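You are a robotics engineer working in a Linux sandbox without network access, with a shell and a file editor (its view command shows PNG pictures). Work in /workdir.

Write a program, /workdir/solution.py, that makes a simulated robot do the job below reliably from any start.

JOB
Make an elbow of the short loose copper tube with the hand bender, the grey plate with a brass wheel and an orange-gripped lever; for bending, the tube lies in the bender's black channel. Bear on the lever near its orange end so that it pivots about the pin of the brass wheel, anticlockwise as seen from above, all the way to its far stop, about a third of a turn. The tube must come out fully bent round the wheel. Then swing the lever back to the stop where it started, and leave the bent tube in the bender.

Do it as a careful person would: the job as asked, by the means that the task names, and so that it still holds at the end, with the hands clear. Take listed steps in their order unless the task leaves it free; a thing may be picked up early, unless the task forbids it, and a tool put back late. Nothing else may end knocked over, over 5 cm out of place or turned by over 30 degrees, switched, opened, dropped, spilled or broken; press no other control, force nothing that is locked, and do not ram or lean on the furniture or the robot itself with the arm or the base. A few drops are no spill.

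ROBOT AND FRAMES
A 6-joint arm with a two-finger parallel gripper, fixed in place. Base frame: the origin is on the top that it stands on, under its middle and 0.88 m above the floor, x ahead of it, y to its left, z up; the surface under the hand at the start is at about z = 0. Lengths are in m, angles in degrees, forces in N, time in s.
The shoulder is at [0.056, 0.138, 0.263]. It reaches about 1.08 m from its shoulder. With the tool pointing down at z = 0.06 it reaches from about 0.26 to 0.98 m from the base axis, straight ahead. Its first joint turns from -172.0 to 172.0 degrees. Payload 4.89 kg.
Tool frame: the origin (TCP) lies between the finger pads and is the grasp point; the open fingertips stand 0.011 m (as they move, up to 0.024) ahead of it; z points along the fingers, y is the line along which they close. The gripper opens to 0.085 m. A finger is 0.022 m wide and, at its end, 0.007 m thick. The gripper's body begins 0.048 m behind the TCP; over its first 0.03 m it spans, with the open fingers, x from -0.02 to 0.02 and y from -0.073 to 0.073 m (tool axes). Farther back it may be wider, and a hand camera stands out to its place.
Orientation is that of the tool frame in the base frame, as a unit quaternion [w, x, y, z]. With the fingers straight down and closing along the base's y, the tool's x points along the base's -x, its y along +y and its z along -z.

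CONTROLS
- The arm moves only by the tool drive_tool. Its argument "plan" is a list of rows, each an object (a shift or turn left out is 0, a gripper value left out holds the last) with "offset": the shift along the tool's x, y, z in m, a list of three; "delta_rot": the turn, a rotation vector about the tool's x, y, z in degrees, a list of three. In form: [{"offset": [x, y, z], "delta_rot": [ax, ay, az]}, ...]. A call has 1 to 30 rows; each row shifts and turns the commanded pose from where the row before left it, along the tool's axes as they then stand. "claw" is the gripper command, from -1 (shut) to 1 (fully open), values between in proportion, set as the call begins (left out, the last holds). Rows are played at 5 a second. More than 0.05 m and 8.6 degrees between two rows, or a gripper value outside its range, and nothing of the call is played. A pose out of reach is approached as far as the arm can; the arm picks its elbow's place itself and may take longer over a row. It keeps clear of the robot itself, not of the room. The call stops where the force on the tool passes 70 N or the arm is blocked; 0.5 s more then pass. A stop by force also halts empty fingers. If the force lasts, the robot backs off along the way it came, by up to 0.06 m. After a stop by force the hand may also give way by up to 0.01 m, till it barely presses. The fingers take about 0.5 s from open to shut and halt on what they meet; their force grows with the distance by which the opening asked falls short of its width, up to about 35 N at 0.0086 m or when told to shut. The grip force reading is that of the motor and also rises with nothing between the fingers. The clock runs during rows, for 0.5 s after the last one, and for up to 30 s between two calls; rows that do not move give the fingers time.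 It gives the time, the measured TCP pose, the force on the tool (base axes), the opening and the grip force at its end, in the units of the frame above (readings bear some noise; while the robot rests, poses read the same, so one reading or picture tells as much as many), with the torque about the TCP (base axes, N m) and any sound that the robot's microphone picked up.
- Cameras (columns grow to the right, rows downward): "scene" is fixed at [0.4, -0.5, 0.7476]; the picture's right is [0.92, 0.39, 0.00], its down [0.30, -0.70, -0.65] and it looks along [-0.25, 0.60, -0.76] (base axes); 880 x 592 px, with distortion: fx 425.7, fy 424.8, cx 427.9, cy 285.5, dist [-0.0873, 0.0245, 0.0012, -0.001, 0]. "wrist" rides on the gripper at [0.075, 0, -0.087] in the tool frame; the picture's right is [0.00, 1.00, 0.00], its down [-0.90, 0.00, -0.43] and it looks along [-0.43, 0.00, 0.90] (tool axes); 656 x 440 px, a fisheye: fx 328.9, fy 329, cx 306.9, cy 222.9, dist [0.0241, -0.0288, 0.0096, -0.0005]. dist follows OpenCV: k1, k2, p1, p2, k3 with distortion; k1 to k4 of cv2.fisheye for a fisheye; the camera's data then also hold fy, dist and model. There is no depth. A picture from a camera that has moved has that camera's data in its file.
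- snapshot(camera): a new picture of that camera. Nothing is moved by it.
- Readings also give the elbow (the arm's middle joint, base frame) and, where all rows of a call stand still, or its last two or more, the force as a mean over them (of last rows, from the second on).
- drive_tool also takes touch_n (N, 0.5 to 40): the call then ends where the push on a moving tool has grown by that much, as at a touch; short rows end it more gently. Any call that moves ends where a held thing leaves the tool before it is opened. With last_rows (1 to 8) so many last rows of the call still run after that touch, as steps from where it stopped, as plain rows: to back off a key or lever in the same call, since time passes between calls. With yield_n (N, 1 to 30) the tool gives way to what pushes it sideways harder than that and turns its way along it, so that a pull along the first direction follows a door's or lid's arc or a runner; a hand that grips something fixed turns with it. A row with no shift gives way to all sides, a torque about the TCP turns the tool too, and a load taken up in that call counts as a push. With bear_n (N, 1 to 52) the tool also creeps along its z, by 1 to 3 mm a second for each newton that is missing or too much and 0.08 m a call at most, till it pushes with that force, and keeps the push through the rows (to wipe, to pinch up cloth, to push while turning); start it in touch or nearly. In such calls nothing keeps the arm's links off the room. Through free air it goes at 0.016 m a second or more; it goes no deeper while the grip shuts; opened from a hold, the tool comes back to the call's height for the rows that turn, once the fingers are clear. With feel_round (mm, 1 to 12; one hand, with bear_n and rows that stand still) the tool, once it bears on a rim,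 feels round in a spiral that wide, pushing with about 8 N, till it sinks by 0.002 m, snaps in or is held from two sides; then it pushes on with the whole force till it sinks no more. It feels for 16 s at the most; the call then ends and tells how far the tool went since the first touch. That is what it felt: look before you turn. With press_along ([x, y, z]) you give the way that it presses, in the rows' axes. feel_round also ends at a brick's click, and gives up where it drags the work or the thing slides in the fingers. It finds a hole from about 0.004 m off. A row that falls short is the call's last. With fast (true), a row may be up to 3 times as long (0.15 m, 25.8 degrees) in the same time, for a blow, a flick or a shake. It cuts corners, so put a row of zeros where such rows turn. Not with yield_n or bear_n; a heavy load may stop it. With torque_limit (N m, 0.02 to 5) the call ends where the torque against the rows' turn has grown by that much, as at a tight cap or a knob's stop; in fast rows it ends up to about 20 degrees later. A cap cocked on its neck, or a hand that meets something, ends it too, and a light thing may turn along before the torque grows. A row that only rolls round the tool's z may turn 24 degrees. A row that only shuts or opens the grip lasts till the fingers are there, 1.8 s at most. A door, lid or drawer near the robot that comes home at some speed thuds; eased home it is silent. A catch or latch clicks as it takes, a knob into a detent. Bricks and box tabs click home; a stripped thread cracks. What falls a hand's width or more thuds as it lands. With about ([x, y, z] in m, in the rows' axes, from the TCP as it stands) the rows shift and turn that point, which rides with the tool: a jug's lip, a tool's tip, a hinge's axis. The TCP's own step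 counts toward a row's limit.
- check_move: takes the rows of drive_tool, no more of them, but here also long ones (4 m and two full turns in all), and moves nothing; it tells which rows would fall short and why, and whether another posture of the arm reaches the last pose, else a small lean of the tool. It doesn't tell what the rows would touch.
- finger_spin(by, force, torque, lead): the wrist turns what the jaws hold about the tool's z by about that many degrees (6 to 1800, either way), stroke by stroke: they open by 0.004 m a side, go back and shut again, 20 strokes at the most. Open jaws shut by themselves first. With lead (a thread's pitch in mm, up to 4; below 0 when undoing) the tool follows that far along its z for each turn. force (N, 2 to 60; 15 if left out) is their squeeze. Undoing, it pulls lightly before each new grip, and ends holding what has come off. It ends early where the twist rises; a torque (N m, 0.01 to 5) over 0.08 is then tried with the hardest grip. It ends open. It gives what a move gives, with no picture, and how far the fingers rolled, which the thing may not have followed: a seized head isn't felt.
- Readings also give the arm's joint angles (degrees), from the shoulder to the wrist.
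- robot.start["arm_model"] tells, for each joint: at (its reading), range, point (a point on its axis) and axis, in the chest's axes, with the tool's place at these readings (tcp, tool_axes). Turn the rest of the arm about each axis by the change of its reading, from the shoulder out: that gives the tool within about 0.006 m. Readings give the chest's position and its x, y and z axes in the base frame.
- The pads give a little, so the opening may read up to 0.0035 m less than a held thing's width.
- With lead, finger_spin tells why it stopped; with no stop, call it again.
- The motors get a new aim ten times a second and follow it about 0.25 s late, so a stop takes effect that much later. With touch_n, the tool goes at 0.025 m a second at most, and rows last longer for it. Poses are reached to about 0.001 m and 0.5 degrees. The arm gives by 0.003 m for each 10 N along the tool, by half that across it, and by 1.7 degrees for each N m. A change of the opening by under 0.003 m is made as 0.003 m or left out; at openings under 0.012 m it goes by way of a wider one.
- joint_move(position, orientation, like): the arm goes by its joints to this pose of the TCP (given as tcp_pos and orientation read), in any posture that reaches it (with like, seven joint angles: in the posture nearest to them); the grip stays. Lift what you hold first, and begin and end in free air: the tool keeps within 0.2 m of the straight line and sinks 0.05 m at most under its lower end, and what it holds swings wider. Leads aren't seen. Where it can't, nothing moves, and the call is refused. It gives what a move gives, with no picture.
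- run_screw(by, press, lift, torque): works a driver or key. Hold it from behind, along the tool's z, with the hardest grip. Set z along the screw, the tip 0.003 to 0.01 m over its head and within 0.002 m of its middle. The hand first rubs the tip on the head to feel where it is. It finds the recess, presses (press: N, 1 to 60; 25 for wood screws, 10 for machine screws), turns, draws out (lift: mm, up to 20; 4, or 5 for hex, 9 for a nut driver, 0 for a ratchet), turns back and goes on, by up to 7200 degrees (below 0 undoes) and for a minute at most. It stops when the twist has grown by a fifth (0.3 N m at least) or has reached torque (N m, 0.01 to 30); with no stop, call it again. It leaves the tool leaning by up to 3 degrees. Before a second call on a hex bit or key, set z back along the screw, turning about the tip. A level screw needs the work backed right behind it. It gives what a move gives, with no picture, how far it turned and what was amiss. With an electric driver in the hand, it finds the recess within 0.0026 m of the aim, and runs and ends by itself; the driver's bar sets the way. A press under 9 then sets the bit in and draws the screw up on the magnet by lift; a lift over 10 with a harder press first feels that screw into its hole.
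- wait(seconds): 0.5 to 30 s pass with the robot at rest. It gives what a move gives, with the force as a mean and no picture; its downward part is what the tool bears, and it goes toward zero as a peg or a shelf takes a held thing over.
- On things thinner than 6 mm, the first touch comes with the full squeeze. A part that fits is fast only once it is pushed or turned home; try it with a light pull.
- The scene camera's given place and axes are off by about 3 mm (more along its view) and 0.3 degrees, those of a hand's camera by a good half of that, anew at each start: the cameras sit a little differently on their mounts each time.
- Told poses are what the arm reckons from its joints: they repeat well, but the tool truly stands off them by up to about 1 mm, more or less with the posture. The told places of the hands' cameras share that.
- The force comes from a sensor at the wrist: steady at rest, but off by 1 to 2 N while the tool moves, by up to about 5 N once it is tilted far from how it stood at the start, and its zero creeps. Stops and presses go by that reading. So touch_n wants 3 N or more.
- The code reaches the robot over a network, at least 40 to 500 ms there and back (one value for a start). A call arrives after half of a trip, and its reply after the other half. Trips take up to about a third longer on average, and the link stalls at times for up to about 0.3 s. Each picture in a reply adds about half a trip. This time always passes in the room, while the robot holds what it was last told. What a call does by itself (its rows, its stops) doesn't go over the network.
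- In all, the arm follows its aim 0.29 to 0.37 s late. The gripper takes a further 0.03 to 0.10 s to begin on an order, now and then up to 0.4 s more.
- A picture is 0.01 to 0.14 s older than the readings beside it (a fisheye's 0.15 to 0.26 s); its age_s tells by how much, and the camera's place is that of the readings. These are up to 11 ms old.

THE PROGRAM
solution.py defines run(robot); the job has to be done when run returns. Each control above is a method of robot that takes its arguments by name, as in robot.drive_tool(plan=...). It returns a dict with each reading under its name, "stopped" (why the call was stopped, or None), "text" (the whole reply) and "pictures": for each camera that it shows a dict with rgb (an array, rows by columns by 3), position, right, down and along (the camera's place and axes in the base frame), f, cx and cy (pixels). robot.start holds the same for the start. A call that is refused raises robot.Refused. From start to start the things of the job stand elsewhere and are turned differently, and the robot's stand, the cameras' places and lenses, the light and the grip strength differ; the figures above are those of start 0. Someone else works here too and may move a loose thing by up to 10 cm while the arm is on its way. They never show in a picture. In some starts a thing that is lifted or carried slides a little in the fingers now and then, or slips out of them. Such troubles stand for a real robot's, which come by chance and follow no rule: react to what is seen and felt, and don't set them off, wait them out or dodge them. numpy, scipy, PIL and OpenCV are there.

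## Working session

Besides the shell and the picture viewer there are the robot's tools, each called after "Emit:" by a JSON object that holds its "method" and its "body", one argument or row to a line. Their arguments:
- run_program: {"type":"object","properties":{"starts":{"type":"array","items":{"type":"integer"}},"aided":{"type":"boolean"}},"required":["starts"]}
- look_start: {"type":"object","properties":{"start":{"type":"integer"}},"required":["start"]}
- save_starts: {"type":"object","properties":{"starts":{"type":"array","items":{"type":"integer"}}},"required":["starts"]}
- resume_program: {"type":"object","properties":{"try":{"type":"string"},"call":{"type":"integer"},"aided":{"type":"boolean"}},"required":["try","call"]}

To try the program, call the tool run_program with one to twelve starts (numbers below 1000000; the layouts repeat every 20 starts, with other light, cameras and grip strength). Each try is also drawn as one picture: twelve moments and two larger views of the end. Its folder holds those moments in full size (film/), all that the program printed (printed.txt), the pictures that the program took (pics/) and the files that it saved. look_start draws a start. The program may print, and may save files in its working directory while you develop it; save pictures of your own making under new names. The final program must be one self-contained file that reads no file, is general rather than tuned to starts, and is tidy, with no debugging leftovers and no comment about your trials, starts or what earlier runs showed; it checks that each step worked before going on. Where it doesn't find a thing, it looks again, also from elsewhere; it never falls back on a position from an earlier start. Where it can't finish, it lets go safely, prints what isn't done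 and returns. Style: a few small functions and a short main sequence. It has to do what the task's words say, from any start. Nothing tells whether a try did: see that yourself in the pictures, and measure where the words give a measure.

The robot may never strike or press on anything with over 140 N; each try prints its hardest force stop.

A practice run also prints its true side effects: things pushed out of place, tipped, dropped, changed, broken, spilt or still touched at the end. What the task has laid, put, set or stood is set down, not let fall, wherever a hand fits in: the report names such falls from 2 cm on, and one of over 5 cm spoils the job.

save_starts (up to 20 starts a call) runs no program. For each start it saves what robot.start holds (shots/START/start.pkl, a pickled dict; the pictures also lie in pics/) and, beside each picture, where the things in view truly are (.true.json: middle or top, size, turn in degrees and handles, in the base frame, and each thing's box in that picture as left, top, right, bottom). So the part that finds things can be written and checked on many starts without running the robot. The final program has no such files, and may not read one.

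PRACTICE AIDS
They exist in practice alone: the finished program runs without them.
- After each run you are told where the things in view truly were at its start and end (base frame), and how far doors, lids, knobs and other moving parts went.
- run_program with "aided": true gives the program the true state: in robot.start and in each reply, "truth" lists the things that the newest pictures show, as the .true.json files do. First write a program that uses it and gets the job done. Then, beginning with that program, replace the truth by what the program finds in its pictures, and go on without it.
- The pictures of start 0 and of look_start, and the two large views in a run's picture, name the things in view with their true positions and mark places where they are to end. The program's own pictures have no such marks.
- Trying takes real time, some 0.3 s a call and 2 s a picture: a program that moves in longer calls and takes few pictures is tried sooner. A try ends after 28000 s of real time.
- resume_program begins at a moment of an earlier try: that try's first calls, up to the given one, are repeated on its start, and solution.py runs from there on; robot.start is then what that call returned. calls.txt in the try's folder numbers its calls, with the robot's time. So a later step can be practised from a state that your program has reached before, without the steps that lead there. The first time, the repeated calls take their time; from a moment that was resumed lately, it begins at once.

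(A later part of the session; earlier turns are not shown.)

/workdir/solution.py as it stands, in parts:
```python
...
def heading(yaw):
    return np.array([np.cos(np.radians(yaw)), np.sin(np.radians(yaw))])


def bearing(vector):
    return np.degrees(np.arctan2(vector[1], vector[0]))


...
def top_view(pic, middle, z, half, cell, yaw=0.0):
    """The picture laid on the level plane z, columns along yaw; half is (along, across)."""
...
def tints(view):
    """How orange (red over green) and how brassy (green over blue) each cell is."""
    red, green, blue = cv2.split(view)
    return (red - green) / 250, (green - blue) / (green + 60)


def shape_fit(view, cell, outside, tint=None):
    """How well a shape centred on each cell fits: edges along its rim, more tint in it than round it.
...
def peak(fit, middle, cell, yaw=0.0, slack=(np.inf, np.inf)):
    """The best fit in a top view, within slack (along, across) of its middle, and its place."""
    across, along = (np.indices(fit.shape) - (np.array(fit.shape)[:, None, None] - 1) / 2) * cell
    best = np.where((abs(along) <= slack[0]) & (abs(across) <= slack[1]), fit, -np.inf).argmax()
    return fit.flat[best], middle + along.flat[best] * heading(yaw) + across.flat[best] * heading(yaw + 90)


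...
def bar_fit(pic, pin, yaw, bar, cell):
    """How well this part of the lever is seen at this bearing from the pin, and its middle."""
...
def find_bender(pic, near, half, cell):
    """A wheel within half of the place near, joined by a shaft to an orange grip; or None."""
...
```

View /workdir/runs/007_start120/film.png

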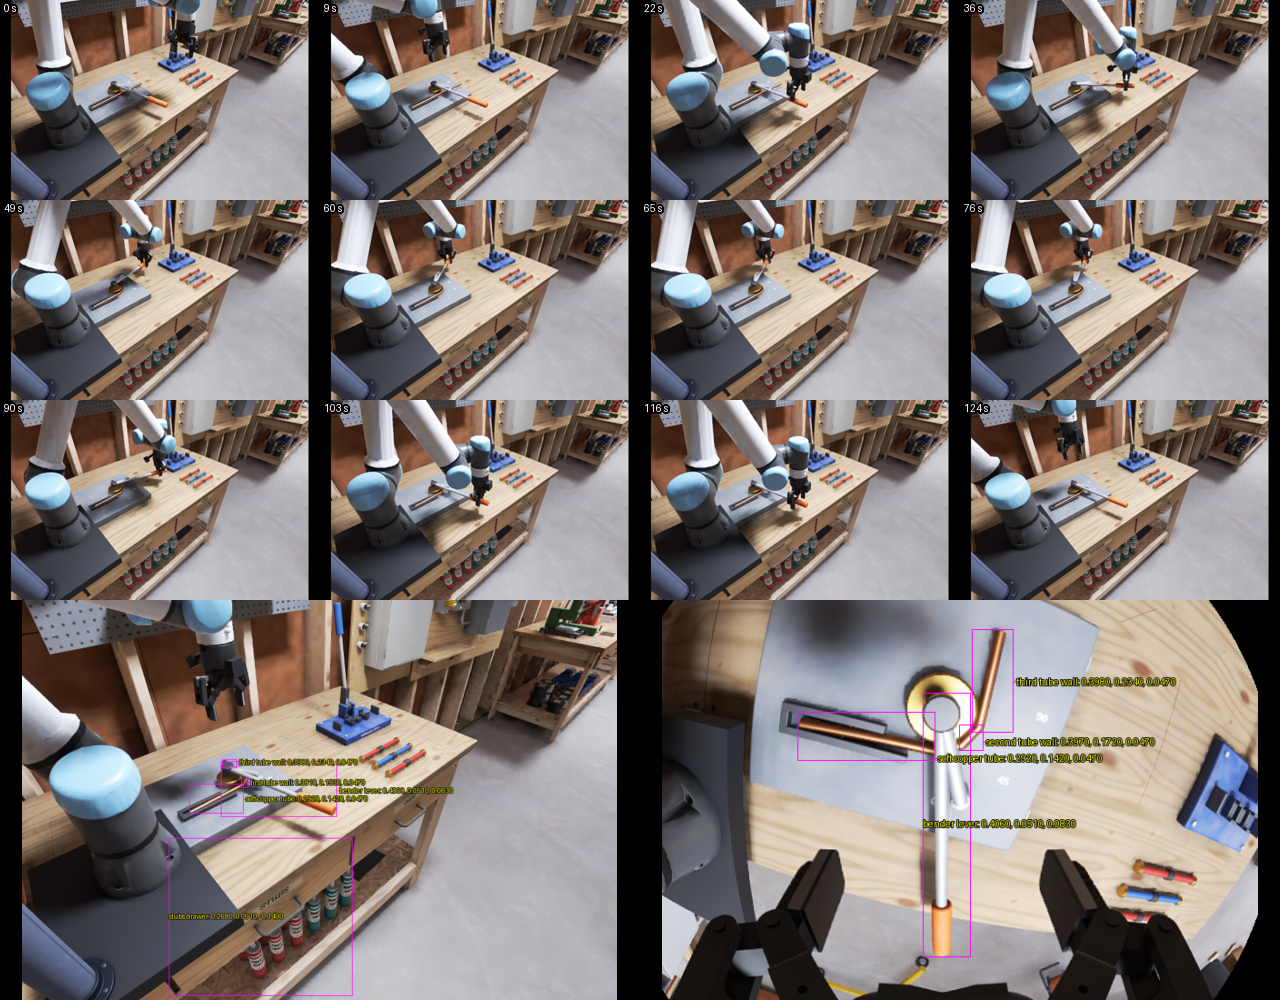

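Emit:
{"method": "run_program", "body": {
  "starts": [201,202,203,204,205,206,207,208,209,210,211,212]
}}

```text
start 201: the program ran to its end; ended at 117 s after 51 calls; force stops 0; side effects: none; picture: runs/008_start201/film.png
truly, at the start (base frame, m): bender lever middle [0.406, 0.051, 0.083], turned to 0.0 degrees (shut 0.0, open 118.0); second tube wall middle [0.394, 0.142, 0.047], turned to 0.0 degrees (shut 0.0, open 31.0); third tube wall middle [0.458, 0.143, 0.047], turned to 0.0 degrees (shut 0.0, open 31.0); first tube wall middle [0.368, 0.141, 0.047], turned to 0.0 degrees (shut 0.0, open 31.0); soft copper tube middle [0.277, 0.14, 0.047], turned 1.0 degrees; crimp lever middle [0.92, 0.307, 0.215], turned to -0.0 degrees (shut 0.0, open 90.0); spanner middle [0.664, 0.56, 0.589], turned -102.0 degrees
truly, at the end (base frame, m): bender lever middle [0.406, 0.051, 0.083], turned to -0.0 degrees (shut 0.0, open 118.0); second tube wall middle [0.397, 0.172, 0.047], turned to 31.0 degrees (shut 0.0, open 31.0); first tube wall middle [0.381, 0.153, 0.047], turned to 30.4 degrees (shut 0.0, open 31.0); third tube wall middle [0.398, 0.234, 0.047], turned to 31.0 degrees (shut 0.0, open 31.0); soft copper tube middle [0.292, 0.142, 0.047], turned 3.0 degrees; stubs drawer middle [0.268, 0.091, -0.14], slid to 0.0 (shut 0.0, open 0.368)
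truly, parts that move: bender lever turns from 0 (shut) to 118 (open) degrees: 0 at the start, 0 to 118 on the way, -0 at the end; second tube wall turns from 0 (shut) to 31 (open) degrees: 0 at the start, 0 to 31 on the way, 31 at the end; third tube wall turns from 0 (shut) to 31 (open) degrees: 0 at the start, 0 to 31 on the way, 31 at the end; first tube wall turns from 0 (shut) to 31 (open) degrees: 0 at the start, 0 to 30.4 on the way, 30.4 at the end; crimp lever turns from 0 (shut) to 90 (open) degrees: -0 at the start, -0 to -0 on the way, -0 at the end; stubs drawer slides from 0 (shut) to 368 (open) mm: 0 at the start, 0 to 0 on the way, 0 at the end; caps drawer slides from 0 (shut) to 368 (open) mm: 0 at the start, 0 to 0 on the way, 0 at the end
Done: tube bent by 93 degrees; lever swung to 118.0 and back to -0.2 degrees.

start 202: the program ran to its end; ended at 105 s after 50 calls; force stops 0; side effects: none; picture: runs/008_start202/film.png
truly, at the start (base frame, m): bender lever middle [0.406, 0.001, 0.083], turned to 0.0 degrees (shut 0.0, open 118.0); second tube wall middle [0.394, 0.092, 0.047], turned to 0.0 degrees (shut 0.0, open 31.0); third tube wall middle [0.458, 0.093, 0.047], turned to 0.0 degrees (shut 0.0, open 31.0); first tube wall middle [0.368, 0.091, 0.047], turned to 0.0 degrees (shut 0.0, open 31.0); soft copper tube middle [0.277, 0.09, 0.047], turned 1.0 degrees
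truly, at the end (base frame, m): bender lever middle [0.406, 0.001, 0.083], turned to 0.0 degrees (shut 0.0, open 118.0); second tube wall middle [0.397, 0.122, 0.047], turned to 31.0 degrees (shut 0.0, open 31.0); first tube wall middle [0.381, 0.103, 0.047], turned to 30.3 degrees (shut 0.0, open 31.0); soft copper tube middle [0.292, 0.092, 0.047], turned 3.0 degrees; third tube wall middle [0.398, 0.184, 0.047], turned to 31.0 degrees (shut 0.0, open 31.0); stubs drawer middle [0.267, 0.041, -0.14], slid to 0.0 (shut 0.0, open 0.368)
truly, parts that move: bender lever turns from 0 (shut) to 118 (open) degrees: 0 at the start, 0 to 118 on the way, 0 at the end; second tube wall turns from 0 (shut) to 31 (open) degrees: 0 at the start, 0 to 31 on the way, 31 at the end; third tube wall turns from 0 (shut) to 31 (open) degrees: 0 at the start, 0 to 31 on the way, 31 at the end; first tube wall turns from 0 (shut) to 31 (open) degrees: 0 at the start, 0 to 30.3 on the way, 30.3 at the end; stubs drawer slides from 0 (shut) to 368 (open) mm: 0 at the start, 0 to 0 on the way, 0 at the end; caps drawer slides from 0 (shut) to 368 (open) mm: 0 at the start, 0 to 0 on the way, 0 at the end; crimp lever turns from 0 (shut) to 90 (open) degrees: -0 at the start, -0 to -0 on the way, -0 at the end
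Done: tube bent by 93 degrees; lever swung to 117.5 and back to -0.1 degrees.

start 203: the program ran to its end; ended at 101 s after 50 calls; force stops 0; side effects: none; picture: runs/008_start203/film.png
truly, at the start (base frame, m): bender lever middle [0.406, 0.001, 0.083], turned to 0.0 degrees (shut 0.0, open 118.0); second tube wall middle [0.394, 0.092, 0.047], turned to 0.0 degrees (shut 0.0, open 31.0); third tube wall middle [0.458, 0.093, 0.047], turned to 0.0 degrees (shut 0.0, open 31.0); first tube wall middle [0.368, 0.091, 0.047], turned to 0.0 degrees (shut 0.0, open 31.0); soft copper tube middle [0.277, 0.09, 0.047], turned 1.0 degrees
truly, at the end (base frame, m): bender lever middle [0.406, 0.001, 0.083], turned to 0.0 degrees (shut 0.0, open 118.0); second tube wall middle [0.397, 0.122, 0.047], turned to 31.0 degrees (shut 0.0, open 31.0); first tube wall middle [0.381, 0.103, 0.047], turned to 30.3 degrees (shut 0.0, open 31.0); soft copper tube middle [0.292, 0.092, 0.047], turned 3.0 degrees; third tube wall middle [0.398, 0.184, 0.047], turned to 31.0 degrees (shut 0.0, open 31.0); stubs drawer middle [0.268, 0.041, -0.14], slid to 0.0 (shut 0.0, open 0.368)
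truly, parts that move: bender lever turns from 0 (shut) to 118 (open) degrees: 0 at the start, 0 to 118 on the way, 0 at the end; second tube wall turns from 0 (shut) to 31 (open) degrees: 0 at the start, 0 to 31 on the way, 31 at the end; third tube wall turns from 0 (shut) to 31 (open) degrees: 0 at the start, 0 to 31 on the way, 31 at the end; first tube wall turns from 0 (shut) to 31 (open) degrees: 0 at the start, 0 to 30.3 on the way, 30.3 at the end; stubs drawer slides from 0 (shut) to 368 (open) mm: 0 at the start, 0 to 0 on the way, 0 at the end; caps drawer slides from 0 (shut) to 368 (open) mm: 0 at the start, 0 to 0 on the way, 0 at the end; crimp lever turns from 0 (shut) to 90 (open) degrees: -0 at the start, -0 to -0 on the way, -0 at the end
Done: tube bent by 93 degrees; lever swung to 117.8 and back to -0.1 degrees.

start 204: the program ran to its end; ended at 104 s after 51 calls; force stops 0; side effects: none; picture: runs/008_start204/film.png
truly, at the start (base frame, m): bender lever middle [0.406, 0.001, 0.083], turned to 0.0 degrees (shut 0.0, open 118.0); second tube wall middle [0.394, 0.092, 0.047], turned to 0.0 degrees (shut 0.0, open 31.0); first tube wall middle [0.368, 0.091, 0.047], turned to 0.0 degrees (shut 0.0, open 31.0); third tube wall middle [0.458, 0.093, 0.047], turned to 0.0 degrees (shut 0.0, open 31.0); soft copper tube middle [0.277, 0.09, 0.047], turned 1.0 degrees; fixings pack middle [0.182, 0.458, 0.618], turned 0.0 degrees; padlock middle [0.435, 0.516, 0.647], turned -180.0 degrees
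truly, at the end (base frame, m): bender lever middle [0.406, 0.001, 0.083], turned to -0.0 degrees (shut 0.0, open 118.0); second tube wall middle [0.397, 0.122, 0.047], turned to 31.0 degrees (shut 0.0, open 31.0); first tube wall middle [0.381, 0.103, 0.047], turned to 30.3 degrees (shut 0.0, open 31.0); third tube wall middle [0.398, 0.184, 0.047], turned to 31.0 degrees (shut 0.0, open 31.0); soft copper tube middle [0.292, 0.092, 0.047], turned 3.0 degrees; stubs drawer middle [0.268, 0.041, -0.14], slid to 0.0 (shut 0.0, open 0.368)
truly, parts that move: bender lever turns from 0 (shut) to 118 (open) degrees: 0 at the start, 0 to 118 on the way, -0 at the end; second tube wall turns from 0 (shut) to 31 (open) degrees: 0 at the start, 0 to 31 on the way, 31 at the end; first tube wall turns from 0 (shut) to 31 (open) degrees: 0 at the start, 0 to 30.3 on the way, 30.3 at the end; third tube wall turns from 0 (shut) to 31 (open) degrees: 0 at the start, 0 to 31 on the way, 31 at the end; stubs drawer slides from 0 (shut) to 368 (open) mm: 0 at the start, 0 to 0 on the way, 0 at the end; caps drawer slides from 0 (shut) to 368 (open) mm: 0 at the start, 0 to 0 on the way, 0 at the end; crimp lever turns from 0 (shut) to 90 (open) degrees: -0 at the start, -0 to -0 on the way, -0 at the end
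Done: tube bent by 93 degrees; lever swung to 118.5 and back to -0.4 degrees.

start 205: the program ran to its end; ended at 101 s after 51 calls; force stops 0; side effects: none; picture: runs/008_start205/film.png
truly, at the start (base frame, m): bender lever middle [0.406, 0.001, 0.083], turned to 0.0 degrees (shut 0.0, open 118.0); second tube wall middle [0.394, 0.092, 0.047], turned to 0.0 degrees (shut 0.0, open 31.0); third tube wall middle [0.458, 0.093, 0.047], turned to 0.0 degrees (shut 0.0, open 31.0); crimp lever middle [0.92, 0.257, 0.215], turned to -0.0 degrees (shut 0.0, open 90.0); first tube wall middle [0.368, 0.091, 0.047], turned to 0.0 degrees (shut 0.0, open 31.0); soft copper tube middle [0.277, 0.09, 0.047], turned 1.0 degrees
truly, at the end (base frame, m): bender lever middle [0.406, 0.001, 0.083], turned to -0.0 degrees (shut 0.0, open 118.0); second tube wall middle [0.397, 0.122, 0.047], turned to 31.0 degrees (shut 0.0, open 31.0); first tube wall middle [0.381, 0.103, 0.047], turned to 30.3 degrees (shut 0.0, open 31.0); soft copper tube middle [0.292, 0.092, 0.047], turned 3.0 degrees; third tube wall middle [0.398, 0.184, 0.047], turned to 31.0 degrees (shut 0.0, open 31.0); stubs drawer middle [0.268, 0.041, -0.14], slid to 0.0 (shut 0.0, open 0.368)
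truly, parts that move: bender lever turns from 0 (shut) to 118 (open) degrees: 0 at the start, 0 to 118 on the way, -0 at the end; second tube wall turns from 0 (shut) to 31 (open) degrees: 0 at the start, 0 to 31 on the way, 31 at the end; third tube wall turns from 0 (shut) to 31 (open) degrees: 0 at the start, 0 to 31 on the way, 31 at the end; crimp lever turns from 0 (shut) to 90 (open) degrees: -0 at the start, -0 to -0 on the way, -0 at the end; first tube wall turns from 0 (shut) to 31 (open) degrees: 0 at the start, 0 to 30.3 on the way, 30.3 at the end; stubs drawer slides from 0 (shut) to 368 (open) mm: 0 at the start, 0 to 0 on the way, 0 at the end; caps drawer slides from 0 (shut) to 368 (open) mm: 0 at the start, 0 to 0 on the way, 0 at the end
Done: tube bent by 93 degrees; lever swung to 118.0 and back to 0.2 degrees.

start 206: the program ran to its end; ended at 111 s after 51 calls; force stops 0; side effects: none; picture: runs/008_start206/film.png
truly, at the start (base frame, m): bender lever middle [0.406, 0.001, 0.083], turned to 0.0 degrees (shut 0.0, open 118.0); second tube wall middle [0.394, 0.092, 0.047], turned to 0.0 degrees (shut 0.0, open 31.0); third tube wall middle [0.458, 0.093, 0.047], turned to 0.0 degrees (shut 0.0, open 31.0); first tube wall middle [0.368, 0.091, 0.047], turned to 0.0 degrees (shut 0.0, open 31.0); crimp lever middle [0.92, 0.257, 0.215], turned to -0.0 degrees (shut 0.0, open 90.0); soft copper tube middle [0.277, 0.09, 0.047], turned 1.0 degrees
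truly, at the end (base frame, m): bender lever middle [0.406, 0.001, 0.083], turned to 0.0 degrees (shut 0.0, open 118.0); second tube wall middle [0.397, 0.122, 0.047], turned to 31.0 degrees (shut 0.0, open 31.0); first tube wall middle [0.381, 0.103, 0.047], turned to 30.3 degrees (shut 0.0, open 31.0); soft copper tube middle [0.292, 0.092, 0.047], turned 3.0 degrees; third tube wall middle [0.398, 0.184, 0.047], turned to 31.0 degrees (shut 0.0, open 31.0); stubs drawer middle [0.268, 0.041, -0.14], slid to 0.0 (shut 0.0, open 0.368)
truly, parts that move: bender lever turns from 0 (shut) to 118 (open) degrees: 0 at the start, 0 to 118 on the way, 0 at the end; second tube wall turns from 0 (shut) to 31 (open) degrees: 0 at the start, 0 to 31 on the way, 31 at the end; third tube wall turns from 0 (shut) to 31 (open) degrees: 0 at the start, 0 to 31 on the way, 31 at the end; first tube wall turns from 0 (shut) to 31 (open) degrees: 0 at the start, 0 to 30.3 on the way, 30.3 at the end; crimp lever turns from 0 (shut) to 90 (open) degrees: -0 at the start, -0 to -0 on the way, -0 at the end; stubs drawer slides from 0 (shut) to 368 (open) mm: 0 at the start, 0 to 0 on the way, 0 at the end; caps drawer slides from 0 (shut) to 368 (open) mm: 0 at the start, 0 to 0 on the way, 0 at the end
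Done: tube bent by 93 degrees; lever swung to 118.2 and back to 0.3 degrees.

start 207: the program ran to its end; ended at 102 s after 51 calls; force stops 0; side effects: none; picture: runs/008_start207/film.png
truly, at the start (base frame, m): bender lever middle [0.406, 0.001, 0.083], turned to 0.0 degrees (shut 0.0, open 118.0); second tube wall middle [0.394, 0.092, 0.047], turned to 0.0 degrees (shut 0.0, open 31.0); third tube wall middle [0.458, 0.093, 0.047], turned to 0.0 degrees (shut 0.0, open 31.0); first tube wall middle [0.368, 0.091, 0.047], turned to 0.0 degrees (shut 0.0, open 31.0); soft copper tube middle [0.277, 0.09, 0.047], turned 1.0 degrees
truly, at the end (base frame, m): bender lever middle [0.406, 0.001, 0.083], turned to -0.0 degrees (shut 0.0, open 118.0); second tube wall middle [0.397, 0.122, 0.047], turned to 31.0 degrees (shut 0.0, open 31.0); first tube wall middle [0.381, 0.103, 0.047], turned to 30.3 degrees (shut 0.0, open 31.0); third tube wall middle [0.398, 0.184, 0.047], turned to 31.0 degrees (shut 0.0, open 31.0); soft copper tube middle [0.292, 0.092, 0.047], turned 3.0 degrees; stubs drawer middle [0.267, 0.041, -0.14], slid to 0.0 (shut 0.0, open 0.368)
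truly, parts that move: bender lever turns from 0 (shut) to 118 (open) degrees: 0 at the start, 0 to 118 on the way, -0 at the end; second tube wall turns from 0 (shut) to 31 (open) degrees: 0 at the start, 0 to 31 on the way, 31 at the end; third tube wall turns from 0 (shut) to 31 (open) degrees: 0 at the start, 0 to 31 on the way, 31 at the end; first tube wall turns from 0 (shut) to 31 (open) degrees: 0 at the start, 0 to 30.3 on the way, 30.3 at the end; stubs drawer slides from 0 (shut) to 368 (open) mm: 0 at the start, 0 to 0 on the way, 0 at the end; caps drawer slides from 0 (shut) to 368 (open) mm: 0 at the start, 0 to 0 on the way, 0 at the end; crimp lever turns from 0 (shut) to 90 (open) degrees: -0 at the start, -0 to -0 on the way, -0 at the end
Done: tube bent by 92 degrees; lever swung to 118.4 and back to 0.0 degrees.

start 208: the program ran to its end; ended at 102 s after 49 calls; force stops 0; side effects: none; picture: runs/008_start208/film.png
truly, at the start (base frame, m): bender lever middle [0.406, 0.051, 0.083], turned to 0.0 degrees (shut 0.0, open 118.0); second tube wall middle [0.394, 0.142, 0.047], turned to 0.0 degrees (shut 0.0, open 31.0); fixings pack middle [0.182, 0.508, 0.618], turned 0.0 degrees; soft copper tube middle [0.277, 0.14, 0.047], turned 1.0 degrees; first tube wall middle [0.368, 0.141, 0.047], turned to 0.0 degrees (shut 0.0, open 31.0); padlock middle [0.435, 0.566, 0.647], turned -180.0 degrees; third tube wall middle [0.458, 0.143, 0.047], turned to 0.0 degrees (shut 0.0, open 31.0)
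truly, at the end (base frame, m): bender lever middle [0.406, 0.051, 0.083], turned to -0.0 degrees (shut 0.0, open 118.0); second tube wall middle [0.397, 0.172, 0.047], turned to 31.0 degrees (shut 0.0, open 31.0); first tube wall middle [0.381, 0.153, 0.047], turned to 30.4 degrees (shut 0.0, open 31.0); soft copper tube middle [0.292, 0.142, 0.047], turned 3.0 degrees; third tube wall middle [0.398, 0.234, 0.047], turned to 31.0 degrees (shut 0.0, open 31.0); stubs drawer middle [0.267, 0.091, -0.14], slid to 0.0 (shut 0.0, open 0.368)
truly, parts that move: bender lever turns from 0 (shut) to 118 (open) degrees: 0 at the start, 0 to 118 on the way, -0 at the end; second tube wall turns from 0 (shut) to 31 (open) degrees: 0 at the start, 0 to 31 on the way, 31 at the end; first tube wall turns from 0 (shut) to 31 (open) degrees: 0 at the start, 0 to 30.4 on the way, 30.4 at the end; third tube wall turns from 0 (shut) to 31 (open) degrees: 0 at the start, 0 to 31 on the way, 31 at the end; stubs drawer slides from 0 (shut) to 368 (open) mm: 0 at the start, 0 to 0 on the way, 0 at the end; caps drawer slides from 0 (shut) to 368 (open) mm: 0 at the start, 0 to 0 on the way, 0 at the end; crimp lever turns from 0 (shut) to 90 (open) degrees: -0 at the start, -0 to -0 on the way, -0 at the end
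Done: tube bent by 93 degrees; lever swung to 117.1 and back to 0.6 degrees.

start 209: the program ran to its end; ended at 111 s after 50 calls; force stops 0; side effects: none; picture: runs/008_start209/film.png
truly, at the start (base frame, m): bender lever middle [0.406, 0.001, 0.083], turned to 0.0 degrees (shut 0.0, open 118.0); second tube wall middle [0.394, 0.092, 0.047], turned to 0.0 degrees (shut 0.0, open 31.0); fixings pack middle [0.182, 0.458, 0.618], turned 0.0 degrees; first tube wall middle [0.368, 0.091, 0.047], turned to 0.0 degrees (shut 0.0, open 31.0); soft copper tube middle [0.277, 0.09, 0.047], turned 1.0 degrees; padlock middle [0.435, 0.516, 0.647], turned -180.0 degrees; third tube wall middle [0.458, 0.093, 0.047], turned to 0.0 degrees (shut 0.0, open 31.0)
truly, at the end (base frame, m): bender lever middle [0.406, 0.001, 0.083], turned to -0.0 degrees (shut 0.0, open 118.0); second tube wall middle [0.397, 0.122, 0.047], turned to 31.0 degrees (shut 0.0, open 31.0); first tube wall middle [0.381, 0.103, 0.047], turned to 30.4 degrees (shut 0.0, open 31.0); third tube wall middle [0.398, 0.184, 0.047], turned to 31.0 degrees (shut 0.0, open 31.0); soft copper tube middle [0.292, 0.092, 0.047], turned 3.0 degrees; stubs drawer middle [0.267, 0.041, -0.14], slid to 0.0 (shut 0.0, open 0.368)
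truly, parts that move: bender lever turns from 0 (shut) to 118 (open) degrees: 0 at the start, 0 to 118 on the way, -0 at the end; second tube wall turns from 0 (shut) to 31 (open) degrees: 0 at the start, 0 to 31 on the way, 31 at the end; first tube wall turns from 0 (shut) to 31 (open) degrees: 0 at the start, 0 to 30.4 on the way, 30.4 at the end; third tube wall turns from 0 (shut) to 31 (open) degrees: 0 at the start, 0 to 31 on the way, 31 at the end; stubs drawer slides from 0 (shut) to 368 (open) mm: 0 at the start, 0 to 0 on the way, 0 at the end; caps drawer slides from 0 (shut) to 368 (open) mm: 0 at the start, 0 to 0 on the way, 0 at the end; crimp lever turns from 0 (shut) to 90 (open) degrees: -0 at the start, -0 to -0 on the way, -0 at the end
Done: tube bent by 92 degrees; lever swung to 117.4 and back to -0.2 degrees.

start 210: the program ran to its end; ended at 113 s after 51 calls; force stops 0; side effects: none; picture: runs/008_start210/film.png
truly, at the start (base frame, m): bender lever middle [0.406, 0.001, 0.083], turned to 0.0 degrees (shut 0.0, open 118.0); second tube wall middle [0.394, 0.092, 0.047], turned to 0.0 degrees (shut 0.0, open 31.0); ringed tube joint middle [0.847, -0.11, 0.011], turned 0.0 degrees; third tube wall middle [0.458, 0.093, 0.047], turned to 0.0 degrees (shut 0.0, open 31.0); ringed tube joint middle [0.847, -0.055, 0.011], turned 0.0 degrees; ringed tube joint middle [0.847, 0.0, 0.011], turned 0.0 degrees; first tube wall middle [0.368, 0.091, 0.047], turned to 0.0 degrees (shut 0.0, open 31.0)
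truly, at the end (base frame, m): bender lever middle [0.406, 0.001, 0.083], turned to -0.0 degrees (shut 0.0, open 118.0); second tube wall middle [0.397, 0.122, 0.047], turned to 31.0 degrees (shut 0.0, open 31.0); first tube wall middle [0.381, 0.103, 0.047], turned to 30.4 degrees (shut 0.0, open 31.0); soft copper tube middle [0.292, 0.092, 0.047], turned 3.0 degrees; third tube wall middle [0.398, 0.184, 0.047], turned to 31.0 degrees (shut 0.0, open 31.0); stubs drawer middle [0.267, 0.041, -0.14], slid to 0.0 (shut 0.0, open 0.368)
truly, parts that move: bender lever turns from 0 (shut) to 118 (open) degrees: 0 at the start, 0 to 118 on the way, -0 at the end; second tube wall turns from 0 (shut) to 31 (open) degrees: 0 at the start, 0 to 31 on the way, 31 at the end; third tube wall turns from 0 (shut) to 31 (open) degrees: 0 at the start, 0 to 31 on the way, 31 at the end; first tube wall turns from 0 (shut) to 31 (open) degrees: 0 at the start, 0 to 30.4 on the way, 30.4 at the end; stubs drawer slides from 0 (shut) to 368 (open) mm: 0 at the start, 0 to 0 on the way, 0 at the end; caps drawer slides from 0 (shut) to 368 (open) mm: 0 at the start, 0 to 0 on the way, 0 at the end; crimp lever turns from 0 (shut) to 90 (open) degrees: -0 at the start, -0 to -0 on the way, -0 at the end
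Done: tube bent by 93 degrees; lever swung to 118.4 and back to 0.5 degrees.

start 211: the program ran to its end; ended at 111 s after 51 calls; force stops 0; side effects: none; picture: runs/008_start211/film.png
truly, at the start (base frame, m): bender lever middle [0.406, 0.001, 0.083], turned to 0.0 degrees (shut 0.0, open 118.0); second tube wall middle [0.394, 0.092, 0.047], turned to 0.0 degrees (shut 0.0, open 31.0); third tube wall middle [0.458, 0.093, 0.047], turned to 0.0 degrees (shut 0.0, open 31.0); first tube wall middle [0.368, 0.091, 0.047], turned to 0.0 degrees (shut 0.0, open 31.0); soft copper tube middle [0.277, 0.09, 0.047], turned 1.0 degrees
truly, at the end (base frame, m): bender lever middle [0.406, 0.001, 0.083], turned to -0.0 degrees (shut 0.0, open 118.0); second tube wall middle [0.397, 0.122, 0.047], turned to 31.0 degrees (shut 0.0, open 31.0); first tube wall middle [0.381, 0.103, 0.047], turned to 30.4 degrees (shut 0.0, open 31.0); third tube wall middle [0.398, 0.184, 0.047], turned to 31.0 degrees (shut 0.0, open 31.0); soft copper tube middle [0.292, 0.092, 0.047], turned 3.0 degrees; stubs drawer middle [0.267, 0.041, -0.14], slid to 0.0 (shut 0.0, open 0.368)
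truly, parts that move: bender lever turns from 0 (shut) to 118 (open) degrees: 0 at the start, 0 to 118 on the way, -0 at the end; second tube wall turns from 0 (shut) to 31 (open) degrees: 0 at the start, 0 to 31 on the way, 31 at the end; third tube wall turns from 0 (shut) to 31 (open) degrees: 0 at the start, 0 to 31 on the way, 31 at the end; first tube wall turns from 0 (shut) to 31 (open) degrees: 0 at the start, 0 to 30.4 on the way, 30.4 at the end; stubs drawer slides from 0 (shut) to 368 (open) mm: 0 at the start, 0 to 0 on the way, 0 at the end; caps drawer slides from 0 (shut) to 368 (open) mm: 0 at the start, 0 to 0 on the way, 0 at the end; crimp lever turns from 0 (shut) to 90 (open) degrees: -0 at the start, -0 to -0 on the way, -0 at the end
Done: tube bent by 92 degrees; lever swung to 118.0 and back to -0.4 degrees.

start 212: the program ran to its end; ended at 104 s after 51 calls; force stops 0; side effects: none; picture: runs/008_start212/film.png
truly, at the start (base frame, m): bender lever middle [0.406, 0.001, 0.083], turned to 0.0 degrees (shut 0.0, open 118.0); second tube wall middle [0.394, 0.092, 0.047], turned to 0.0 degrees (shut 0.0, open 31.0); third tube wall middle [0.458, 0.093, 0.047], turned to 0.0 degrees (shut 0.0, open 31.0); first tube wall middle [0.368, 0.091, 0.047], turned to 0.0 degrees (shut 0.0, open 31.0); soft copper tube middle [0.277, 0.09, 0.047], turned 1.0 degrees; crimp lever middle [0.92, 0.257, 0.215], turned to -0.0 degrees (shut 0.0, open 90.0); ringed tube joint middle [0.851, 0.0, 0.011], turned 0.0 degrees
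truly, at the end (base frame, m): bender lever middle [0.406, 0.001, 0.083], turned to 0.0 degrees (shut 0.0, open 118.0); second tube wall middle [0.397, 0.122, 0.047], turned to 31.0 degrees (shut 0.0, open 31.0); first tube wall middle [0.381, 0.103, 0.047], turned to 30.4 degrees (shut 0.0, open 31.0); soft copper tube middle [0.292, 0.092, 0.047], turned 3.0 degrees; third tube wall middle [0.398, 0.184, 0.047], turned to 31.0 degrees (shut 0.0, open 31.0); stubs drawer middle [0.268, 0.041, -0.14], slid to 0.0 (shut 0.0, open 0.368)
truly, parts that move: bender lever turns from 0 (shut) to 118 (open) degrees: 0 at the start, 0 to 118 on the way, 0 at the end; second tube wall turns from 0 (shut) to 31 (open) degrees: 0 at the start, 0 to 31 on the way, 31 at the end; third tube wall turns from 0 (shut) to 31 (open) degrees: 0 at the start, 0 to 31 on the way, 31 at the end; first tube wall turns from 0 (shut) to 31 (open) degrees: 0 at the start, 0 to 30.4 on the way, 30.4 at the end; crimp lever turns from 0 (shut) to 90 (open) degrees: -0 at the start, -0 to -0 on the way, -0 at the end; stubs drawer slides from 0 (shut) to 368 (open) mm: 0 at the start, 0 to 0 on the way, 0 at the end; caps drawer slides from 0 (shut) to 368 (open) mm: 0 at the start, 0 to 0 on the way, 0 at the end
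Done: tube bent by 92 degrees; lever swung to 117.9 and back to 0.1 degrees.
```

```bash
cd /workdir && cp my/solution_v7.py solution.py && cat >> solution.py <<'EOF'


# ---- TEMPORARY TEST HARNESS ----
LEVER_HEIGHT = 0.075
_run = run
class Faulty:
    def __init__(self, robot):
        self.r, self.start, self.Refused = robot, robot.start, robot.Refused
        self.scenes, self.strides = 0, 0
    def snapshot(self, camera):
        out = self.r.snapshot(camera=camera)
        if camera == "scene":
            self.scenes += 1
            if self.scenes == 1:
                out["pictures"]["scene"]["rgb"] = out["pictures"]["scene"]["rgb"] * 0
        return out
    def drive_tool(self, plan, **kw):
        out = self.r.drive_tool(plan=plan, **kw)
        if out["opening"] < 0.04 and len(plan) > 9 and not kw:
            self.strides += 1
            if self.strides in (4, 11):
                print("slip injected at stride", self.strides)
                self.r.drive_tool(plan=[{}] * 3, claw=1.0)
                self.r.drive_tool(plan=[{"offset": [0, 0, -0.025]}] * 2)
                out = self.r.drive_tool(plan=[{}] * 4, claw=-1.0)
        return out
def run(robot):
    _run(Faulty(robot))
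EOF
```

```text
(no output)
```

Emit:
{"method": "run_program", "body": {
  "starts": [201,202,208]
}}

```text
start 201: the program ran to its end; ended at 172 s after 77 calls; force stops 0; side effects: none; picture: runs/009_start201/film.png
truly, at the start (base frame, m): bender lever middle [0.406, 0.051, 0.083], turned to 0.0 degrees (shut 0.0, open 118.0); second tube wall middle [0.394, 0.142, 0.047], turned to 0.0 degrees (shut 0.0, open 31.0); third tube wall middle [0.458, 0.143, 0.047], turned to 0.0 degrees (shut 0.0, open 31.0); first tube wall middle [0.368, 0.141, 0.047], turned to 0.0 degrees (shut 0.0, open 31.0); soft copper tube middle [0.277, 0.14, 0.047], turned 1.0 degrees; crimp lever middle [0.92, 0.307, 0.215], turned to -0.0 degrees (shut 0.0, open 90.0); spanner middle [0.664, 0.56, 0.589], turned -102.0 degrees
truly, at the end (base frame, m): bender lever middle [0.406, 0.051, 0.083], turned to -0.0 degrees (shut 0.0, open 118.0); second tube wall middle [0.397, 0.172, 0.047], turned to 31.0 degrees (shut 0.0, open 31.0); first tube wall middle [0.381, 0.153, 0.047], turned to 30.4 degrees (shut 0.0, open 31.0); soft copper tube middle [0.292, 0.142, 0.047], turned 3.0 degrees; third tube wall middle [0.398, 0.234, 0.047], turned to 31.0 degrees (shut 0.0, open 31.0); stubs drawer middle [0.268, 0.091, -0.14], slid to 0.0 (shut 0.0, open 0.368)
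truly, parts that move: bender lever turns from 0 (shut) to 118 (open) degrees: 0 at the start, 0 to 118 on the way, -0 at the end; second tube wall turns from 0 (shut) to 31 (open) degrees: 0 at the start, 0 to 31 on the way, 31 at the end; third tube wall turns from 0 (shut) to 31 (open) degrees: 0 at the start, 0 to 31 on the way, 31 at the end; first tube wall turns from 0 (shut) to 31 (open) degrees: 0 at the start, 0 to 30.4 on the way, 30.4 at the end; crimp lever turns from 0 (shut) to 90 (open) degrees: -0 at the start, -0 to -0 on the way, -0 at the end; stubs drawer slides from 0 (shut) to 368 (open) mm: 0 at the start, 0 to 0 on the way, 0 at the end; caps drawer slides from 0 (shut) to 368 (open) mm: 0 at the start, 0 to 0 on the way, 0 at the end
slip injected at stride 4
slip injected at stride 11
Done: tube bent by 92 degrees; lever swung to 117.8 and back to -0.0 degrees.

start 202: the program ran to its end; ended at 154 s after 77 calls; force stops 0; side effects: none; picture: runs/009_start202/film.png
truly, at the start (base frame, m): bender lever middle [0.406, 0.001, 0.083], turned to 0.0 degrees (shut 0.0, open 118.0); second tube wall middle [0.394, 0.092, 0.047], turned to 0.0 degrees (shut 0.0, open 31.0); third tube wall middle [0.458, 0.093, 0.047], turned to 0.0 degrees (shut 0.0, open 31.0); first tube wall middle [0.368, 0.091, 0.047], turned to 0.0 degrees (shut 0.0, open 31.0); soft copper tube middle [0.277, 0.09, 0.047], turned 1.0 degrees
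truly, at the end (base frame, m): bender lever middle [0.406, 0.001, 0.083], turned to 0.0 degrees (shut 0.0, open 118.0); second tube wall middle [0.397, 0.122, 0.047], turned to 31.0 degrees (shut 0.0, open 31.0); first tube wall middle [0.381, 0.103, 0.047], turned to 30.4 degrees (shut 0.0, open 31.0); soft copper tube middle [0.292, 0.092, 0.047], turned 3.0 degrees; third tube wall middle [0.398, 0.184, 0.047], turned to 31.0 degrees (shut 0.0, open 31.0); stubs drawer middle [0.267, 0.041, -0.14], slid to 0.0 (shut 0.0, open 0.368)
truly, parts that move: bender lever turns from 0 (shut) to 118 (open) degrees: 0 at the start, 0 to 118 on the way, 0 at the end; second tube wall turns from 0 (shut) to 31 (open) degrees: 0 at the start, 0 to 31 on the way, 31 at the end; third tube wall turns from 0 (shut) to 31 (open) degrees: 0 at the start, 0 to 31 on the way, 31 at the end; first tube wall turns from 0 (shut) to 31 (open) degrees: 0 at the start, 0 to 30.4 on the way, 30.4 at the end; stubs drawer slides from 0 (shut) to 368 (open) mm: 0 at the start, 0 to 0 on the way, 0 at the end; caps drawer slides from 0 (shut) to 368 (open) mm: 0 at the start, 0 to 0 on the way, 0 at the end; crimp lever turns from 0 (shut) to 90 (open) degrees: -0 at the start, -0 to -0 on the way, -0 at the end
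slip injected at stride 4
slip injected at stride 11
Done: tube bent by 93 degrees; lever swung to 117.7 and back to -0.0 degrees.

start 208: the program ran to its end; ended at 152 s after 75 calls; force stops 0; side effects: none; picture: runs/009_start208/film.png
truly, at the start (base frame, m): bender lever middle [0.406, 0.051, 0.083], turned to 0.0 degrees (shut 0.0, open 118.0); second tube wall middle [0.394, 0.142, 0.047], turned to 0.0 degrees (shut 0.0, open 31.0); fixings pack middle [0.182, 0.508, 0.618], turned 0.0 degrees; soft copper tube middle [0.277, 0.14, 0.047], turned 1.0 degrees; first tube wall middle [0.368, 0.141, 0.047], turned to 0.0 degrees (shut 0.0, open 31.0); padlock middle [0.435, 0.566, 0.647], turned -180.0 degrees; third tube wall middle [0.458, 0.143, 0.047], turned to 0.0 degrees (shut 0.0, open 31.0)
truly, at the end (base frame, m): bender lever middle [0.406, 0.051, 0.083], turned to -0.0 degrees (shut 0.0, open 118.0); second tube wall middle [0.397, 0.172, 0.047], turned to 31.0 degrees (shut 0.0, open 31.0); first tube wall middle [0.381, 0.153, 0.047], turned to 30.4 degrees (shut 0.0, open 31.0); soft copper tube middle [0.292, 0.142, 0.047], turned 3.0 degrees; third tube wall middle [0.398, 0.234, 0.047], turned to 31.0 degrees (shut 0.0, open 31.0); stubs drawer middle [0.267, 0.091, -0.14], slid to 0.0 (shut 0.0, open 0.368)
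truly, parts that move: bender lever turns from 0 (shut) to 118 (open) degrees: 0 at the start, 0 to 118 on the way, -0 at the end; second tube wall turns from 0 (shut) to 31 (open) degrees: 0 at the start, 0 to 31 on the way, 31 at the end; first tube wall turns from 0 (shut) to 31 (open) degrees: 0 at the start, 0 to 30.4 on the way, 30.4 at the end; third tube wall turns from 0 (shut) to 31 (open) degrees: 0 at the start, 0 to 31 on the way, 31 at the end; stubs drawer slides from 0 (shut) to 368 (open) mm: 0 at the start, 0 to 0 on the way, 0 at the end; caps drawer slides from 0 (shut) to 368 (open) mm: 0 at the start, 0 to 0 on the way, 0 at the end; crimp lever turns from 0 (shut) to 90 (open) degrees: -0 at the start, -0 to -0 on the way, -0 at the end
slip injected at stride 4
slip injected at stride 11
Done: tube bent by 93 degrees; lever swung to 117.2 and back to 0.5 degrees.
```

```bash
cd /workdir && cp my/solution_v7.py solution.py && cat my/ld.py && cat > my/margins.py <<'EOF'
import sys, glob, os, json
sys.path.insert(0, '/workdir'); sys.path.insert(0, '/workdir/my')
import numpy as np, cv2
import solution as S
from PIL import Image
def load(p):
    d = json.load(open(p[:-4] + '.json')); d = {k: (np.array(v) if isinstance(v, list) else v) for k, v in d.items()}
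    d['rgb'] = np.array(Image.open(p).convert('RGB')); return d
def pinfit(pic, near, half, cell):
    wheel, cap = (S.top_view(pic, near, S.LEVER_HEIGHT + r, (half, half), cell) for r in (S.WHEEL_RISE, S.CAP_RISE))
    o, b = S.tints(wheel)
    ng = cv2.blur(abs(o) + abs(b), (round(0.15 / cell),) * 2)
    return S.peak(S.shape_fit(wheel, cell, lambda x, y: np.hypot(x, y) - S.WHEEL_RADIUS, b) + S.shape_fit(cap, cell, lambda x, y: np.hypot(x, y) - S.CAP_RADIUS) - 2 * ng, near, cell)
def legmargin(pic, bender, leg):
    feed = bender.rest + S.CHANNEL_TURN
    a, e = bender.pin + np.array(leg) @ [S.heading(feed), S.heading(feed + 90)]
    yaw, half = S.bearing(e - a), (np.linalg.norm(e - a) / 2, 0.016)
    o, _ = S.tints(S.top_view(pic, (a + e) / 2, S.LEVER_HEIGHT + S.TUBE_RISE, half, 0.001, yaw))
    return np.percentile(o.max(0) - np.maximum(o[0], o[-1]), 15)
for d in sorted(sum((glob.glob(f'/workdir/runs/{r}_start*') for r in sys.argv[1:]), [])):
    w = sorted(glob.glob(d + '/pics/*_wrist.png'))[1:]
    sc = sorted(glob.glob(d + '/pics/*_scene.png'))[1:]
    pics = [load(p) for p in w]
    if len(pics) != 5 or len(sc) != 1:
        print(os.path.basename(d), 'pictures:', [os.path.basename(p) for p in w + sc]); continue
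    f, pin = pinfit(pics[0], np.array([0.36, 0.165]), 0.1, 0.001)
    b = S.find_bender(pics[0], pin, 0.1, 0.001)
    sp = load(sc[0])
    sf = pinfit(sp, np.array([0.4, 0.0]), 0.8, 0.0015)
    print(os.path.basename(d)[4:].ljust(12), 'scene pin %.2f shaft %.2f grip %.2f |' % (sf[0], S.bar_fit(sp, sf[1], b.rest, S.SHAFT, .002)[0], S.bar_fit(sp, sf[1], b.rest, S.GRIP, .002)[0]),
          'pin %.2f shaft %.2f grip %.2f' % (f, S.bar_fit(pics[0], b.pin, b.rest, S.SHAFT, .0013)[0], S.bar_fit(pics[0], b.pin, b.rest, S.GRIP, .0013)[0]),
          '| grips %.2f %.2f %.2f' % tuple(S.bar_fit(p, b.pin, b.rest, S.GRIP, .001)[0] for p in pics[2:]),
          '| legs %.2f %.2f %.2f %.2f' % (legmargin(pics[1], b, S.CHANNEL_LEG), legmargin(pics[1], b, S.STRAIGHT_LEG), legmargin(pics[4], b, S.CHANNEL_LEG), legmargin(pics[4], b, S.BENT_LEG)))
EOF
python my/margins.py 007 008
```

```text
import json,cv2,numpy as np
def load(path):
    p={k:(np.array(v) if isinstance(v,list) else v) for k,v in json.load(open(path[:-4]+'.json')).items()}
    p['rgb']=cv2.imread(path)[:,:,::-1].copy(); return p
start114     scene pin 0.92 shaft 0.59 grip 1.02 | pin 1.67 shaft 0.69 grip 1.18 | grips 1.24 1.20 1.15 | legs 0.23 0.20 0.22 0.17
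start115     scene pin 1.09 shaft 0.55 grip 1.09 | pin 1.59 shaft 0.69 grip 1.16 | grips 1.31 1.15 1.14 | legs 0.22 0.18 0.25 0.21
start116     scene pin 1.01 shaft 0.60 grip 1.29 | pin 1.68 shaft 0.66 grip 1.24 | grips 1.27 1.25 1.26 | legs 0.19 0.19 0.22 0.25
start117     scene pin 1.17 shaft 0.64 grip 1.07 | pin 1.63 shaft 0.72 grip 1.16 | grips 1.35 1.20 1.09 | legs 0.23 0.23 0.24 0.21
start118     scene pin 1.16 shaft 0.62 grip 1.12 | pin 1.66 shaft 0.64 grip 1.17 | grips 1.29 1.11 1.10 | legs 0.25 0.20 0.24 0.20
start119     scene pin 1.13 shaft 0.74 grip 1.05 | pin 1.56 shaft 0.65 grip 1.06 | grips 1.32 1.02 1.04 | legs 0.20 0.21 0.20 0.21
start120     scene pin 1.18 shaft 0.56 grip 1.10 | pin 1.58 shaft 0.65 grip 1.15 | grips 1.30 1.16 1.09 | legs 0.19 0.19 0.18 0.18
007_start33 pictures: ['007_wrist.png', '010_wrist.png', '012_wrist.png', '015_wrist.png', '069_wrist.png', '003_scene.png', '005_scene.png']
start46      scene pin 0.88 shaft 0.56 grip 0.82 | pin 1.62 shaft 0.64 grip 0.99 | grips 1.32 1.06 0.99 | legs 0.22 0.25 0.22 0.24
start59      scene pin 0.95 shaft 0.58 grip 1.17 | pin 1.54 shaft 0.62 grip 0.97 | grips 1.36 1.04 1.00 | legs 0.21 0.26 0.21 0.22
start201     scene pin 1.13 shaft 0.64 grip 1.04 | pin 1.60 shaft 0.70 grip 1.27 | grips 1.26 1.26 1.23 | legs 0.25 0.18 0.25 0.21
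start202     scene pin 1.21 shaft 0.63 grip 1.11 | pin 1.65 shaft 0.67 grip 1.29 | grips 1.25 1.26 1.26 | legs 0.19 0.15 0.18 0.22
start203     scene pin 1.06 shaft 0.74 grip 1.12 | pin 1.50 shaft 0.71 grip 1.23 | grips 1.30 1.17 1.20 | legs 0.27 0.15 0.26 0.17
start204     scene pin 1.21 shaft 0.64 grip 1.06 | pin 1.69 shaft 0.68 grip 1.17 | grips 1.31 1.16 1.13 | legs 0.18 0.22 0.17 0.20
start205     scene pin 1.12 shaft 0.66 grip 1.06 | pin 1.69 shaft 0.69 grip 1.18 | grips 1.29 1.20 1.17 | legs 0.23 0.18 0.25 0.20
start206     scene pin 1.09 shaft 0.57 grip 1.24 | pin 1.69 shaft 0.69 grip 1.33 | grips 1.25 1.33 1.36 | legs 0.18 0.20 0.18 0.26
start207     scene pin 1.18 shaft 0.70 grip 1.02 | pin 1.65 shaft 0.64 grip 1.18 | grips 1.37 1.11 1.10 | legs 0.23 0.20 0.23 0.19
start208     scene pin 1.25 shaft 0.57 grip 1.07 | pin 1.57 shaft 0.63 grip 1.05 | grips 1.31 1.09 1.12 | legs 0.18 0.22 0.17 0.20
start209     scene pin 0.93 shaft 0.58 grip 1.15 | pin 1.65 shaft 0.66 grip 1.24 | grips 1.34 1.23 1.24 | legs 0.19 0.19 0.18 0.25
start210     scene pin 1.15 shaft 0.53 grip 1.17 | pin 1.62 shaft 0.67 grip 1.17 | grips 1.29 1.20 1.14 | legs 0.24 0.24 0.24 0.21
start211     scene pin 1.24 shaft 0.57 grip 1.06 | pin 1.70 shaft 0.65 grip 1.18 | grips 1.26 1.20 1.11 | legs 0.20 0.17 0.20 0.17
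start212     scene pin 1.16 shaft 0.63 grip 1.09 | pin 1.72 shaft 0.67 grip 1.24 | grips 1.27 1.26 1.21 | legs 0.18 0.17 0.18 0.21
```

```bash
cd /workdir && cmp solution.py runs/008_start201/solution.py && echo same
```

```text
same
```

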